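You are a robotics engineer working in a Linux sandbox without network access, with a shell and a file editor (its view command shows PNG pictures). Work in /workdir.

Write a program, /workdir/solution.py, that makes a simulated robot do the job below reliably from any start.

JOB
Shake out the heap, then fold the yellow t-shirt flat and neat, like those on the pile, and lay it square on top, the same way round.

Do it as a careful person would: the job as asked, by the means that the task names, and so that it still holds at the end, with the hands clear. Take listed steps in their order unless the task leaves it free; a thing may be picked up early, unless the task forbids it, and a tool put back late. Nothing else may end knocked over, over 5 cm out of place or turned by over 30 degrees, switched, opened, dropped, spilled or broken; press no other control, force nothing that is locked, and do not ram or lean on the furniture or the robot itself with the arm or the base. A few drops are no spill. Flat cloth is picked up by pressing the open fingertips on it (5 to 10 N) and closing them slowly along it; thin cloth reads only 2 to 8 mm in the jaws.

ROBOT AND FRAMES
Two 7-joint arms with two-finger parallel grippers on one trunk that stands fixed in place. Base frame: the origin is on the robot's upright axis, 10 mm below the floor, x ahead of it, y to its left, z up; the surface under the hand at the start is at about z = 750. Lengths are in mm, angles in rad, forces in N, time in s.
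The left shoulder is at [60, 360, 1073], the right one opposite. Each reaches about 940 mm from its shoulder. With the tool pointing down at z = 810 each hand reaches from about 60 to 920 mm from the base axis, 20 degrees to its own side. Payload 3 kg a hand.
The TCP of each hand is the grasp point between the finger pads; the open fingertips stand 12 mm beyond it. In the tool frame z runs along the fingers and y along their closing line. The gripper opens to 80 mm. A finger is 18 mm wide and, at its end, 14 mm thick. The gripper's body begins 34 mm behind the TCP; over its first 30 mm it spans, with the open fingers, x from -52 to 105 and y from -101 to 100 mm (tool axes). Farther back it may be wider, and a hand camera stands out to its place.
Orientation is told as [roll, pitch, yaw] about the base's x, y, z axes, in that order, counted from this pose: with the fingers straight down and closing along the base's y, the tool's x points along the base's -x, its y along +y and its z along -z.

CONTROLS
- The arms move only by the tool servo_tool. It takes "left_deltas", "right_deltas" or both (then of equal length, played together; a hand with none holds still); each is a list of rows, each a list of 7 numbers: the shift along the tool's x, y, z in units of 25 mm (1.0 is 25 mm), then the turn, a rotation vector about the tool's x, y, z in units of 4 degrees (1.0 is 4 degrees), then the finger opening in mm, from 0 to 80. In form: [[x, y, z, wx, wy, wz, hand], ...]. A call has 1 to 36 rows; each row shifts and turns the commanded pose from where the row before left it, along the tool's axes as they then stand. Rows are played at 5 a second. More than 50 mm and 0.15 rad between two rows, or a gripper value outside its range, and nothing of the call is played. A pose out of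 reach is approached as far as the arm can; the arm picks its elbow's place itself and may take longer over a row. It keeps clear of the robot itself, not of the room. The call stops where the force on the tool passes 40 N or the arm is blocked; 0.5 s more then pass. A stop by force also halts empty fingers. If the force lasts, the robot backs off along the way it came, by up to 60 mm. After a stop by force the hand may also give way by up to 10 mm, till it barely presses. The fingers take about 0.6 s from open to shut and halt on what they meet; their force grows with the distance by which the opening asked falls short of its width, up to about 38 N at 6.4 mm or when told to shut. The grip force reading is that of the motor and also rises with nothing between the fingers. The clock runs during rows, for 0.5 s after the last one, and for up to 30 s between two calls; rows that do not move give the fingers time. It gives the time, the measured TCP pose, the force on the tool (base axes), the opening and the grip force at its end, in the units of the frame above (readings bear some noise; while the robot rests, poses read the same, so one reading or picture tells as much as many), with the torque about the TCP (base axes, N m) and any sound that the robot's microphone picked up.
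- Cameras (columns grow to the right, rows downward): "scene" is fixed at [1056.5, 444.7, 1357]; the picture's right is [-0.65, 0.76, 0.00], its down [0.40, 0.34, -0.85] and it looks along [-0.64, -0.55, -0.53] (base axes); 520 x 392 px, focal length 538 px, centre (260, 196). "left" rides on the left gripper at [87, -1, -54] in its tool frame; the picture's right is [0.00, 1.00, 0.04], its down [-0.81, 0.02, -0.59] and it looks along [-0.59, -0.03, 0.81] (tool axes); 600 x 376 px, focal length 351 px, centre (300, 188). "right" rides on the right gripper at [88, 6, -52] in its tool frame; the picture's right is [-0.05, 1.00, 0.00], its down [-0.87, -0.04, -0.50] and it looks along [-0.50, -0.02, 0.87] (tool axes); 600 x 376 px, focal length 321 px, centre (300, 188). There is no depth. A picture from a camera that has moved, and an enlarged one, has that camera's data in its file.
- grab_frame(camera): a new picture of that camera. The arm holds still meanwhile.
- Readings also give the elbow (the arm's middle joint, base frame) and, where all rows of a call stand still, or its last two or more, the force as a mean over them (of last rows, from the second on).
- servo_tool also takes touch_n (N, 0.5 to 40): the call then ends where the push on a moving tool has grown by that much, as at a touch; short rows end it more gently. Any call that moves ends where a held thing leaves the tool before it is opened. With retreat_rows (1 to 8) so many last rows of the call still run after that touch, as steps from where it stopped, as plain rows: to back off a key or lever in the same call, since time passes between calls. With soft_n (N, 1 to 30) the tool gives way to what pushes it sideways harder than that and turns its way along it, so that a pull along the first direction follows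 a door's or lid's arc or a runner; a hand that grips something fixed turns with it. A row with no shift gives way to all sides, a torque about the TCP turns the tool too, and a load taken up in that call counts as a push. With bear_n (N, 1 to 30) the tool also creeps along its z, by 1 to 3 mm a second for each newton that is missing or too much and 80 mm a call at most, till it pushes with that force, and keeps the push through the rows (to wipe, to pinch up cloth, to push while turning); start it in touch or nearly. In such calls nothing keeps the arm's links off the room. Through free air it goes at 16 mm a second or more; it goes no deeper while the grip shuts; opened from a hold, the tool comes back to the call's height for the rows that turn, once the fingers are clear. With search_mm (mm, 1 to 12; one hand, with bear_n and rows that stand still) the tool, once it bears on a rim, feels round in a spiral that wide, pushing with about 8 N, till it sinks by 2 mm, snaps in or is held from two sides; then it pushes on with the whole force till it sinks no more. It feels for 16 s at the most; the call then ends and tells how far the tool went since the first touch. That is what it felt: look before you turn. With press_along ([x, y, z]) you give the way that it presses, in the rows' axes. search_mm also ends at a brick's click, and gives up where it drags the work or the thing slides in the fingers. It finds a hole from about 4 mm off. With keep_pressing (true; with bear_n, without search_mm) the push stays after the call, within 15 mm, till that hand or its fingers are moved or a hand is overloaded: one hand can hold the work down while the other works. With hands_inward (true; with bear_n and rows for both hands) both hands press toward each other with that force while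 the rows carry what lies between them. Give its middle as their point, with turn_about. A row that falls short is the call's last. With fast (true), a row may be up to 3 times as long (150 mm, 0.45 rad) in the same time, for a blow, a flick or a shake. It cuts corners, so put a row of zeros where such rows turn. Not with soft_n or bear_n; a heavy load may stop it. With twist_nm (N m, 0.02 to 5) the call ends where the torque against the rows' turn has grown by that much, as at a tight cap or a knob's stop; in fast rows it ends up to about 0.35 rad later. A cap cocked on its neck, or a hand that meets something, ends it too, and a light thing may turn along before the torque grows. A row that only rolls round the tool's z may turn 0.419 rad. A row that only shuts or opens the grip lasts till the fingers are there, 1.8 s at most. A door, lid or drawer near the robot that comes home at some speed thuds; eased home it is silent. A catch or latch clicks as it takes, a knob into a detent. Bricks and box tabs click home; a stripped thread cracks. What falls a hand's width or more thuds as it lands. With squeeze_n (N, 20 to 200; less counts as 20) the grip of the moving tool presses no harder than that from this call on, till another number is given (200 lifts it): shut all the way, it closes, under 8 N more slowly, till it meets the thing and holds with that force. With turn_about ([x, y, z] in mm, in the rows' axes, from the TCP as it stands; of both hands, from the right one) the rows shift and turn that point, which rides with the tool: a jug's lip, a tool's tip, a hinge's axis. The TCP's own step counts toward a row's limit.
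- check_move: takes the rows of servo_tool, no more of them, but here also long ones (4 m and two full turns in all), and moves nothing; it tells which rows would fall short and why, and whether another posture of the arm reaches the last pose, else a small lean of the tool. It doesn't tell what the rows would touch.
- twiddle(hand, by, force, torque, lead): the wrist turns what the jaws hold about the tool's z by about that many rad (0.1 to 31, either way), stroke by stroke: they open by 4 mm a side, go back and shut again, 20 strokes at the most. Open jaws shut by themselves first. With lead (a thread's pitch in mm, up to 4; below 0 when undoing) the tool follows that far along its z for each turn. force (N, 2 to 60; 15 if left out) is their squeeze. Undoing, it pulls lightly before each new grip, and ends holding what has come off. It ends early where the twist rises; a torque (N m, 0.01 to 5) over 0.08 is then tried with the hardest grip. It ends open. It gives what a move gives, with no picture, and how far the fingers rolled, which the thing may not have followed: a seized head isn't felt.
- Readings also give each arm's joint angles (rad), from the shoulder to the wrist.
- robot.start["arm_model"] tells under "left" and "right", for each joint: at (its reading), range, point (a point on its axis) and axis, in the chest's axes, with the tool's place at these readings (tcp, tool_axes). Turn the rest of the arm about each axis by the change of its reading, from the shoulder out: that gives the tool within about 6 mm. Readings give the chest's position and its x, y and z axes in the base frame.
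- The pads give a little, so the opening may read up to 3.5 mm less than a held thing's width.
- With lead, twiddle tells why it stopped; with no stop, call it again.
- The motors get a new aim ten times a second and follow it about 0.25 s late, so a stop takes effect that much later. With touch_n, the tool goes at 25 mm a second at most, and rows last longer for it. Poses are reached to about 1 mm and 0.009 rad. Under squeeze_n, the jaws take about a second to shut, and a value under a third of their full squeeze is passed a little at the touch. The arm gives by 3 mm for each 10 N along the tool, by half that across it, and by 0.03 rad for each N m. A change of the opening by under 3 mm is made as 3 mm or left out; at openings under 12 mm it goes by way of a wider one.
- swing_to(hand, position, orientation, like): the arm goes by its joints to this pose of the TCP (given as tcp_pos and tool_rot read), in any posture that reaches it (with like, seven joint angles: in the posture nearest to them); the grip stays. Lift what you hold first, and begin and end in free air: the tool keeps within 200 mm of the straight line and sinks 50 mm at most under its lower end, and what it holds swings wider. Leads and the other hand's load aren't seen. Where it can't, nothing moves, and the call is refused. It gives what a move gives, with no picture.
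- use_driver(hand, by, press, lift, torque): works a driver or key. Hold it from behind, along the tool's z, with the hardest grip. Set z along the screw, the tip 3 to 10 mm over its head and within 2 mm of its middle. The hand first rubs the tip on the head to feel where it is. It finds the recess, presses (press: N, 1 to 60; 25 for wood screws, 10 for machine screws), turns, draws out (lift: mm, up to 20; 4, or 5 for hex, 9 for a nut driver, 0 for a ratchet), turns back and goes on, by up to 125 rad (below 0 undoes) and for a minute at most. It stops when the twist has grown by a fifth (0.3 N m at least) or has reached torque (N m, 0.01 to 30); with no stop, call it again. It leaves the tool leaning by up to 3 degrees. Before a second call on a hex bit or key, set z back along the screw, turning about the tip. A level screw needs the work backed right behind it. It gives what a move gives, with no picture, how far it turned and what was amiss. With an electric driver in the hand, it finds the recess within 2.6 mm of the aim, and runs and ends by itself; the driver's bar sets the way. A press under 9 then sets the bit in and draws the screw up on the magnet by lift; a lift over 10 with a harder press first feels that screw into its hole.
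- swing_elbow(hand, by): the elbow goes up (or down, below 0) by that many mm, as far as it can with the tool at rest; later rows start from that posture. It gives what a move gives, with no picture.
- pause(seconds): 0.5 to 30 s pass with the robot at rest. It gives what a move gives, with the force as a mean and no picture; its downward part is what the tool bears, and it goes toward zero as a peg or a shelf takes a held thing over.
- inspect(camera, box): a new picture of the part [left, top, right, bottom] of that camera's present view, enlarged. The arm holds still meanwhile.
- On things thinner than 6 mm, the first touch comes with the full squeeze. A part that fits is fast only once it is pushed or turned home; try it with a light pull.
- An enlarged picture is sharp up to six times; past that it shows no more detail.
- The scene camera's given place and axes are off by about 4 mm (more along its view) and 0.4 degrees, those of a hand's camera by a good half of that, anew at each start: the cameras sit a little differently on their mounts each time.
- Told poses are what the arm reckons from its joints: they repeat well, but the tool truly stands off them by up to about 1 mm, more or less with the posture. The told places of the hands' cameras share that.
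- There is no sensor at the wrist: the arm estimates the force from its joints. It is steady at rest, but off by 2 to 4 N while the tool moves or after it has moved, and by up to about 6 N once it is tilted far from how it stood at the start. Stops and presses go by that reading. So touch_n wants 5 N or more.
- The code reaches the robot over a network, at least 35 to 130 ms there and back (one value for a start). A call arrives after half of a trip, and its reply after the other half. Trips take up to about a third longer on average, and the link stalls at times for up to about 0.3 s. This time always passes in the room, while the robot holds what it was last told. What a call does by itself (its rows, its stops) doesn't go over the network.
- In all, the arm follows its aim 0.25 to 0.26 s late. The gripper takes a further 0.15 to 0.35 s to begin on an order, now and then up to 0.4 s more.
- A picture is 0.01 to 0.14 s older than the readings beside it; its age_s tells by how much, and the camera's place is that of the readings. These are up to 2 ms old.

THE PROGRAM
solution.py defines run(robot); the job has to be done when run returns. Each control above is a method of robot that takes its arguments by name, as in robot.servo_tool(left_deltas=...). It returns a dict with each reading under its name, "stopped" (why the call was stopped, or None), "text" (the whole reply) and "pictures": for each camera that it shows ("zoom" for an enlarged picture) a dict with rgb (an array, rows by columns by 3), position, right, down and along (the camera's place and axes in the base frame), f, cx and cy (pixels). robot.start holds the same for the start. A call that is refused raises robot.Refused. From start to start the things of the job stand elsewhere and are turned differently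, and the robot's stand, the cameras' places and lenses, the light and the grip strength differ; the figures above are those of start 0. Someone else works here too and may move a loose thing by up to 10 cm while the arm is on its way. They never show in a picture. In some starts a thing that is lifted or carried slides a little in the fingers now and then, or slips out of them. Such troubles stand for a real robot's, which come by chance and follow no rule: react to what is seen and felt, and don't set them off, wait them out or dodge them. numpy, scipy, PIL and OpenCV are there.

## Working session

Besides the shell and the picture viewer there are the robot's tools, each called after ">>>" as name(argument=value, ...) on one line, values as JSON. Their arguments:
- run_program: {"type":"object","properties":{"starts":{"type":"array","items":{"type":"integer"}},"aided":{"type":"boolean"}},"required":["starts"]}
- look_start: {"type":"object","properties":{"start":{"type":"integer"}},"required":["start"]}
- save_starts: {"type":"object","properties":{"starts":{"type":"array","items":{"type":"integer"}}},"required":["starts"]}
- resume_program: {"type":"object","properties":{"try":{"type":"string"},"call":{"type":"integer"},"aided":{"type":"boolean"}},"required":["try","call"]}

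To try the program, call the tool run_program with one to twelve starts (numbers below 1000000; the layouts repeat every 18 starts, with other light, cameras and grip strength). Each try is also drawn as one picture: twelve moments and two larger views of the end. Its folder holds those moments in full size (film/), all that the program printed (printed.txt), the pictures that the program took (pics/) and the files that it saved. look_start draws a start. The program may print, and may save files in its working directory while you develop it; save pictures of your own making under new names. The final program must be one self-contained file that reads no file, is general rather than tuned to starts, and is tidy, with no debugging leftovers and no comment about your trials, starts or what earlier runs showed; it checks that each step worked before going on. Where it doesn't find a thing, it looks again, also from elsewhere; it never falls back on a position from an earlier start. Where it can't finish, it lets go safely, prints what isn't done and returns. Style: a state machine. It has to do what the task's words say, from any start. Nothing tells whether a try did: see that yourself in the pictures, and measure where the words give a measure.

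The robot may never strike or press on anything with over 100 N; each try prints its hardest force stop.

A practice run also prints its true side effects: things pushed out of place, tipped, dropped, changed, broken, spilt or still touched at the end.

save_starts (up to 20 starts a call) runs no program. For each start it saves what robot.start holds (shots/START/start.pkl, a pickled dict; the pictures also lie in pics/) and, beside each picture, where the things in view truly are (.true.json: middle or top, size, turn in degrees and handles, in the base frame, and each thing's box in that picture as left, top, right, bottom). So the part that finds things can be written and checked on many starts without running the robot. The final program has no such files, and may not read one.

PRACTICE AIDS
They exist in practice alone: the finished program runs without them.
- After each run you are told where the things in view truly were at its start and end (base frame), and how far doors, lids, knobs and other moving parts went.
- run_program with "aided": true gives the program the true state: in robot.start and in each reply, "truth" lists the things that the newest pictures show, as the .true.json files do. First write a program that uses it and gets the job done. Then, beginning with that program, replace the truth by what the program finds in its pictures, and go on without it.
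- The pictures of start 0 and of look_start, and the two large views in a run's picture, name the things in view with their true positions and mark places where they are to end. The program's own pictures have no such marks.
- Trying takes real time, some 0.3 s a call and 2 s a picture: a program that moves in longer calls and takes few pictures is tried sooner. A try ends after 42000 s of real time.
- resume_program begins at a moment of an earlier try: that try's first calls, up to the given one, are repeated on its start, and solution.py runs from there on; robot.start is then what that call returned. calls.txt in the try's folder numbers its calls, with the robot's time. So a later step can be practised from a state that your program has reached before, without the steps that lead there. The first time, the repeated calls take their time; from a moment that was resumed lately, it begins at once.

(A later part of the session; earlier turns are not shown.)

>>> run_program(starts=[648000,666004,684007,702009,720010,738012,756014,774015,792006,828013])

```text
start 648000: the program ran to its end; ended at 199 s after 121 calls; force stops 0; side effects: none; picture: runs/038_start648000/film.png
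truly, at the start (base frame, mm): yellow t-shirt middle [601.0, 2.0, 752.0], its own corners (two of the hem, then the upper outer ends) [[742.0, -176.0, 752.0], [812.0, 84.0, 754.0], [571.0, 226.0, 753.0], [462.0, -177.0, 753.0]], the middle of its top edge [446.0, 44.0, 752.0], 100% lying open; folded blue t-shirt middle [628.0, 384.0, 787.0]; folded green t-shirt middle [621.0, 388.0, 767.0]; linen board middle [622.0, 388.0, 754.0], turned 13.0 degrees
truly, at the end (base frame, mm): yellow t-shirt middle [623.0, 380.0, 800.0], its own corners (two of the hem, then the upper outer ends) [[576.0, 442.0, 798.0], [641.0, 455.0, 797.0], [584.0, 408.0, 806.0], [631.0, 417.0, 796.0]], the middle of its top edge [598.0, 458.0, 797.0], 28% lying open; folded blue t-shirt middle [629.0, 384.0, 780.0]; linen board middle [622.0, 388.0, 754.0], turned 13.0 degrees
Done: the shirt measures 165 x 153 mm and lies within 10 mm of the pile's edges.

start 666004: the program ran to its end; ended at 214 s after 130 calls; force stops 0; side effects: none; picture: runs/038_start666004/film.png
truly, at the start (base frame, mm): yellow t-shirt middle [632.0, 7.0, 739.0], its own corners (two of the hem, then the upper outer ends) [[850.0, -56.0, 739.0], [756.0, 196.0, 741.0], [477.0, 172.0, 740.0], [622.0, -220.0, 740.0]], the middle of its top edge [481.0, -49.0, 738.0], 100% lying open; folded blue t-shirt middle [488.0, 354.0, 773.0]; folded green t-shirt middle [485.0, 346.0, 754.0]; linen board middle [485.0, 347.0, 741.0], turned 108.0 degrees
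truly, at the end (base frame, mm): yellow t-shirt middle [491.0, 352.0, 786.0], its own corners (two of the hem, then the upper outer ends) [[441.0, 314.0, 785.0], [423.0, 368.0, 785.0], [484.0, 336.0, 787.0], [471.0, 296.0, 791.0]], the middle of its top edge [427.0, 336.0, 779.0], 26% lying open; folded blue t-shirt middle [489.0, 354.0, 767.0]; folded green t-shirt middle [485.0, 346.0, 752.0]; linen board middle [485.0, 347.0, 741.0], turned 108.0 degrees
Done: the shirt measures 160 x 147 mm and lies within 7 mm of the pile's edges.

start 684007: the program ran to its end; ended at 214 s after 123 calls; force stops 0; side effects: none; picture: runs/038_start684007/film.png
truly, at the start (base frame, mm): yellow t-shirt middle [651.0, 13.0, 746.0], its own corners (two of the hem, then the upper outer ends) [[833.0, -122.0, 745.0], [833.0, 147.0, 748.0], [563.0, 222.0, 746.0], [563.0, -196.0, 746.0]], the middle of its top edge [490.0, 13.0, 745.0], 100% lying open; folded blue t-shirt middle [673.0, 436.0, 780.0]; folded green t-shirt middle [665.0, 436.0, 761.0]; linen board middle [666.0, 436.0, 747.0], turned 44.0 degrees
truly, at the end (base frame, mm): yellow t-shirt middle [673.0, 439.0, 792.0], its own corners (two of the hem, then the upper outer ends) [[606.0, 465.0, 787.0], [651.0, 515.0, 790.0], [625.0, 427.0, 796.0], [660.0, 487.0, 788.0]], the middle of its top edge [610.0, 497.0, 790.0], 29% lying open; folded blue t-shirt middle [674.0, 436.0, 772.0]; folded green t-shirt middle [665.0, 436.0, 758.0]; linen board middle [666.0, 436.0, 747.0], turned 44.0 degrees
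Done: the shirt measures 173 x 153 mm and lies within 12 mm of the pile's edges.

start 702009: the program ran to its end; ended at 197 s after 122 calls; force stops 0; side effects: none; picture: runs/038_start702009/film.png
truly, at the start (base frame, mm): yellow t-shirt middle [660.0, 36.0, 737.0], its own corners (two of the hem, then the upper outer ends) [[841.0, -101.0, 737.0], [844.0, 168.0, 739.0], [575.0, 246.0, 738.0], [570.0, -172.0, 738.0]], the middle of its top edge [499.0, 38.0, 737.0], 100% lying open; folded blue t-shirt middle [565.0, 433.0, 772.0]; folded green t-shirt middle [564.0, 424.0, 752.0]; linen board middle [563.0, 425.0, 739.0], turned 126.0 degrees
truly, at the end (base frame, mm): yellow t-shirt middle [565.0, 433.0, 787.0], its own corners (two of the hem, then the upper outer ends) [[525.0, 373.0, 789.0], [493.0, 429.0, 784.0], [568.0, 388.0, 788.0], [516.0, 428.0, 791.0]], the middle of its top edge [513.0, 388.0, 779.0], 29% lying open; folded blue t-shirt middle [564.0, 433.0, 768.0]; folded green t-shirt middle [564.0, 424.0, 751.0]; linen board middle [563.0, 425.0, 739.0], turned 126.0 degrees
Done: the shirt measures 166 x 153 mm and lies within 8 mm of the pile's edges.

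start 720010: the program ran to its end; ended at 202 s after 125 calls; force stops 0; side effects: none; picture: runs/038_start720010/film.png
truly, at the start (base frame, mm): yellow t-shirt middle [596.0, 22.0, 738.0], its own corners (two of the hem, then the upper outer ends) [[774.0, -118.0, 737.0], [782.0, 151.0, 740.0], [515.0, 234.0, 738.0], [502.0, -184.0, 739.0]], the middle of its top edge [435.0, 27.0, 737.0], 100% lying open; folded blue t-shirt middle [632.0, 469.0, 772.0]; folded green t-shirt middle [625.0, 465.0, 753.0]; linen board middle [625.0, 466.0, 739.0], turned 64.0 degrees
truly, at the end (base frame, mm): yellow t-shirt middle [630.0, 468.0, 785.0], its own corners (two of the hem, then the upper outer ends) [[557.0, 476.0, 782.0], [592.0, 522.0, 783.0], [586.0, 442.0, 787.0], [601.0, 506.0, 781.0]], the middle of its top edge [547.0, 502.0, 781.0], 28% lying open; folded blue t-shirt middle [633.0, 469.0, 765.0]; folded green t-shirt middle [625.0, 465.0, 751.0]; linen board middle [625.0, 466.0, 739.0], turned 64.0 degrees
Done: the shirt measures 174 x 151 mm and lies within 13 mm of the pile's edges.

start 738012: the program ran to its end; ended at 205 s after 122 calls; force stops 0; side effects: none; picture: runs/038_start738012/film.png
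truly, at the start (base frame, mm): yellow t-shirt middle [576.0, 35.0, 737.0], its own corners (two of the hem, then the upper outer ends) [[758.0, -100.0, 737.0], [758.0, 170.0, 739.0], [488.0, 244.0, 737.0], [489.0, -175.0, 738.0]], the middle of its top edge [415.0, 34.0, 736.0], 100% lying open; folded blue t-shirt middle [579.0, 411.0, 771.0]; folded green t-shirt middle [574.0, 404.0, 752.0]; linen board middle [574.0, 405.0, 738.0], turned 90.0 degrees
truly, at the end (base frame, mm): yellow t-shirt middle [579.0, 408.0, 787.0], its own corners (two of the hem, then the upper outer ends) [[515.0, 384.0, 783.0], [524.0, 452.0, 785.0], [548.0, 359.0, 791.0], [535.0, 445.0, 790.0]], the middle of its top edge [509.0, 408.0, 778.0], 27% lying open; folded blue t-shirt middle [579.0, 411.0, 767.0]; folded green t-shirt middle [574.0, 404.0, 751.0]; linen board middle [574.0, 405.0, 738.0], turned 90.0 degrees
Done: the shirt measures 174 x 149 mm and lies within 8 mm of the pile's edges.

start 756014: the program ran to its end; ended at 216 s after 129 calls; force stops 0; side effects: none; picture: runs/038_start756014/film.png
truly, at the start (base frame, mm): yellow t-shirt middle [508.0, 17.0, 744.0], its own corners (two of the hem, then the upper outer ends) [[651.0, -159.0, 743.0], [718.0, 102.0, 746.0], [475.0, 241.0, 744.0], [371.0, -164.0, 744.0]], the middle of its top edge [352.0, 57.0, 743.0], 100% lying open; folded blue t-shirt middle [580.0, 445.0, 778.0]; folded green t-shirt middle [576.0, 438.0, 759.0]; linen board middle [576.0, 439.0, 745.0], turned 105.0 degrees
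truly, at the end (base frame, mm): yellow t-shirt middle [585.0, 442.0, 790.0], its own corners (two of the hem, then the upper outer ends) [[522.0, 403.0, 788.0], [513.0, 446.0, 789.0], [573.0, 417.0, 793.0], [589.0, 366.0, 786.0]], the middle of its top edge [518.0, 420.0, 781.0], 27% lying open; folded blue t-shirt middle [580.0, 446.0, 772.0]; folded green t-shirt middle [576.0, 438.0, 757.0]; linen board middle [576.0, 439.0, 745.0], turned 105.0 degrees
Done: the shirt measures 164 x 151 mm and lies within 7 mm of the pile's edges.

start 774015: the program ran to its end; ended at 187 s after 122 calls; force stops 0; side effects: none; picture: runs/038_start774015/film.png
truly, at the start (base frame, mm): yellow t-shirt middle [531.0, 8.0, 741.0], its own corners (two of the hem, then the upper outer ends) [[691.0, -152.0, 741.0], [731.0, 114.0, 743.0], [475.0, 227.0, 742.0], [414.0, -186.0, 742.0]], the middle of its top edge [372.0, 31.0, 740.0], 100% lying open; folded blue t-shirt middle [630.0, 333.0, 775.0]; folded green t-shirt middle [624.0, 326.0, 756.0]; linen board middle [625.0, 327.0, 743.0], turned 87.0 degrees
truly, at the end (base frame, mm): yellow t-shirt middle [636.0, 331.0, 788.0], its own corners (two of the hem, then the upper outer ends) [[579.0, 314.0, 787.0], [577.0, 374.0, 781.0], [613.0, 317.0, 792.0], [600.0, 304.0, 784.0]], the middle of its top edge [575.0, 337.0, 778.0], 27% lying open; folded blue t-shirt middle [631.0, 333.0, 769.0]; folded green t-shirt middle [625.0, 326.0, 754.0]; linen board middle [625.0, 327.0, 743.0], turned 87.0 degrees
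Done: the shirt measures 163 x 154 mm and lies within 6 mm of the pile's edges.

start 792006: the program ran to its end; ended at 195 s after 122 calls; force stops 0; side effects: none; picture: runs/038_start792006/film.png
truly, at the start (base frame, mm): yellow t-shirt middle [688.0, 3.0, 752.0], its own corners (two of the hem, then the upper outer ends) [[861.0, -142.0, 752.0], [877.0, 127.0, 755.0], [612.0, 217.0, 753.0], [588.0, -201.0, 753.0]], the middle of its top edge [527.0, 12.0, 752.0], 100% lying open; folded blue t-shirt middle [646.0, 403.0, 787.0]; folded green t-shirt middle [638.0, 401.0, 767.0]; linen board middle [638.0, 401.0, 754.0], turned 58.0 degrees
truly, at the end (base frame, mm): yellow t-shirt middle [649.0, 396.0, 799.0], its own corners (two of the hem, then the upper outer ends) [[568.0, 405.0, 797.0], [619.0, 461.0, 798.0], [609.0, 392.0, 801.0], [649.0, 429.0, 795.0]], the middle of its top edge [574.0, 440.0, 797.0], 32% lying open; folded blue t-shirt middle [647.0, 403.0, 781.0]; folded green t-shirt middle [638.0, 401.0, 766.0]; linen board middle [638.0, 401.0, 754.0], turned 58.0 degrees
Done: the shirt measures 174 x 170 mm and lies within 11 mm of the pile's edges.

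start 828013: the program ran to its end; ended at 185 s after 121 calls; force stops 0; side effects: none; picture: runs/038_start828013/film.png
truly, at the start (base frame, mm): yellow t-shirt middle [536.0, 26.0, 742.0], its own corners (two of the hem, then the upper outer ends) [[674.0, -154.0, 742.0], [749.0, 105.0, 745.0], [510.0, 251.0, 743.0], [394.0, -150.0, 743.0]], the middle of its top edge [382.0, 71.0, 742.0], 100% lying open; folded blue t-shirt middle [593.0, 429.0, 777.0]; folded green t-shirt middle [587.0, 423.0, 757.0]; linen board middle [587.0, 424.0, 744.0], turned 84.0 degrees
truly, at the end (base frame, mm): yellow t-shirt middle [598.0, 428.0, 790.0], its own corners (two of the hem, then the upper outer ends) [[536.0, 400.0, 786.0], [544.0, 460.0, 793.0], [569.0, 400.0, 792.0], [559.0, 453.0, 787.0]], the middle of its top edge [528.0, 435.0, 782.0], 28% lying open; folded blue t-shirt middle [594.0, 429.0, 772.0]; folded green t-shirt middle [587.0, 423.0, 756.0]; linen board middle [587.0, 424.0, 744.0], turned 84.0 degrees
Done: the shirt measures 166 x 155 mm and lies within 6 mm of the pile's edges.
```

```bash
cd /workdir && python3 dev/fin.py 038; for d in runs/038_start*; do echo -n "${d#*start} "; awk '{printf "%s", substr($4,1,2)=="gr"?"G":(substr($4,1,2)=="sw"?"":".")}' $d/calls.txt; echo; done
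```

```text
 648000 pile 169x157 packet 157x153 o3 final 165x153 o5 collar -0 fold -4 side -5 ang +1.5 off 9
 666004 pile 168x156 packet 159x143 o4 final 160x146 o2 collar +1 fold -7 side +2 ang +0.5 off 7
 684007 pile 172x161 packet 171x152 o2 final 173x153 o3 collar -10 fold -9 side +2 ang +1.6 off 12
 702009 pile 169x158 packet 167x158 o7 final 167x154 o5 collar -3 fold -5 side -0 ang +2.1 off 8
 720010 pile 168x157 packet 169x151 o3 final 173x150 o3 collar -12 fold -7 side -3 ang -0.9 off 13
 738012 pile 170x158 packet 172x154 o3 final 174x148 o3 collar -7 fold -3 side -3 ang -0.2 off 8
 756014 pile 169x157 packet 156x148 o3 final 163x150 o2 collar +0 fold -5 side +1 ang -1.2 off 7
 774015 pile 171x159 packet 172x160 o3 final 164x155 o5 collar +5 fold -2 side +0 ang +0.1 off 5
 792006 pile 172x160 packet 172x171 o4 final 176x170 o3 collar -4 fold -1 side -4 ang -1.0 off 10
 828013 pile 171x159 packet 165x158 o2 final 166x156 o3 collar +2 fold -3 side +2 ang +1.6 off 6
mean [-2.8 -4.6 -0.8  0.4] sd [5.1 2.4 2.6 1.2]
648000 ..GG.......GG..G..GG.GG.........GG.GG........GG.GG........GG.GG.......GG..G..G..G.....G....G............................G
666004 ..GG.......GG..G..GG.GG.........GG.....GG.GG........GG.GG........GG.GG.......GG..G..G..G.....G....G............................G
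684007 ..GG.......GG..G..GG.GG.........GG.GG........GG.GG........GG.GG.......GG..G..G..G.....G....G............................G
702009 ..GG.......GG..G..GG.GG.........GG.GG........GG.GG........GG.GG.......GG..G..G..G.....G....G............................G
720010 ..GG.......GG..G..G..GG.GG.........GG.GG........GG.GG........GG.GG.......GG..G..G..G.....G....G............................G
738012 ..GG.......GG..G..GG.GG.........GG.GG........GG.GG........GG.GG.......GG..G..G..G.....G....G............................G
756014 ..GG.......GG..G..GG.GG.........GG.....GG.GG........GG.GG........GG.GG.......GG..G..G..G.....G....G............................G
774015 ..GG.......GG..G..GG.GG.........GG.GG........GG.GG........GG.GG.......GG..G..G..G.....G....G............................G
792006 ..GG.......GG..G..GG.GG.........GG.GG........GG.GG........GG.GG.......GG..G..G..G.....G....G............................G
828013 ..GG.......GG..G..GG.GG.........GG.GG........GG.GG........GG.GG.......GG..G..G..G.....G....G............................G
```

View /workdir/pics/sheet.png

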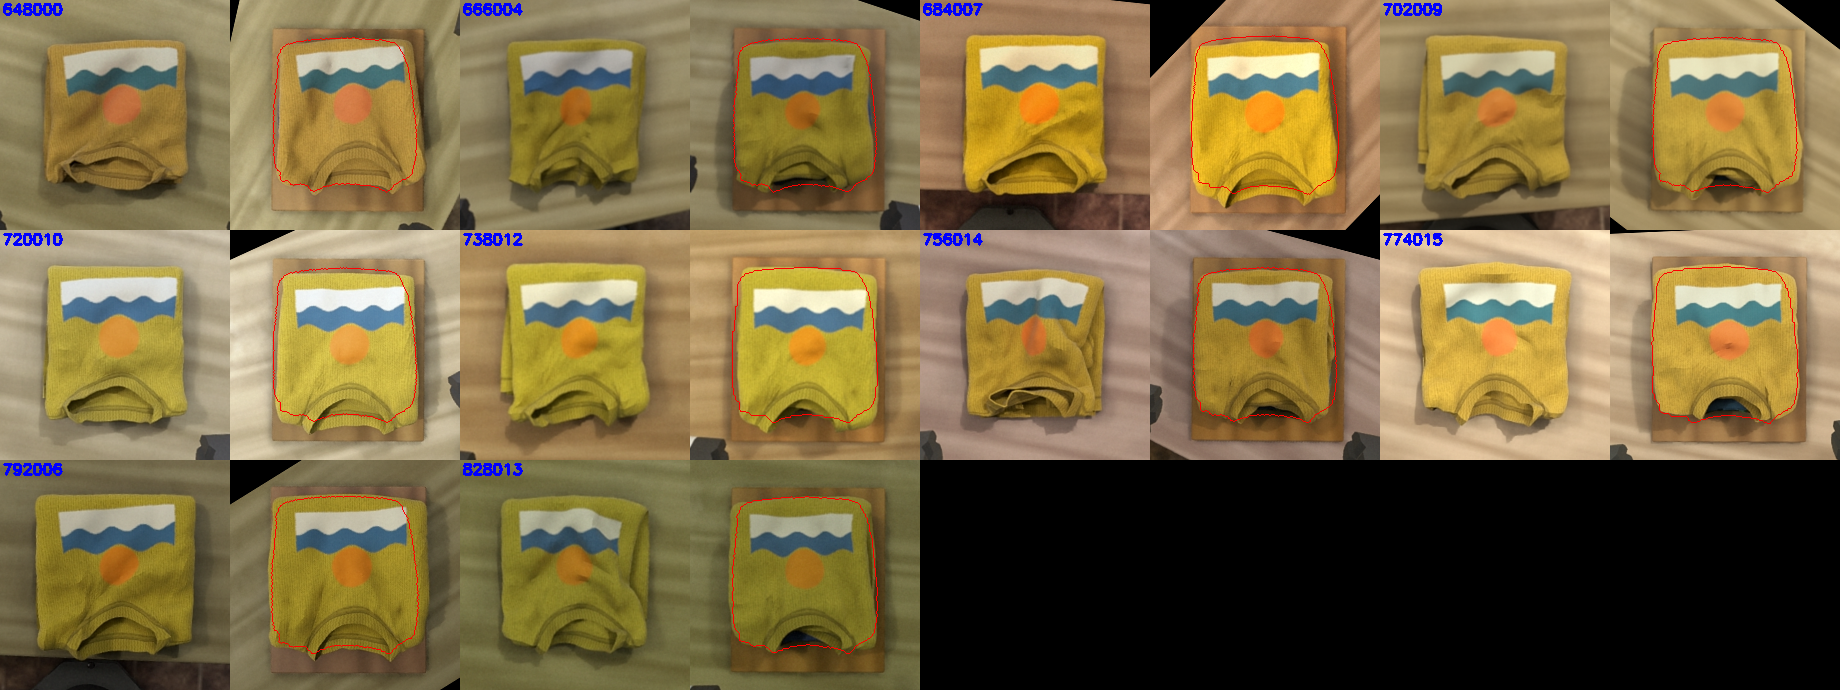

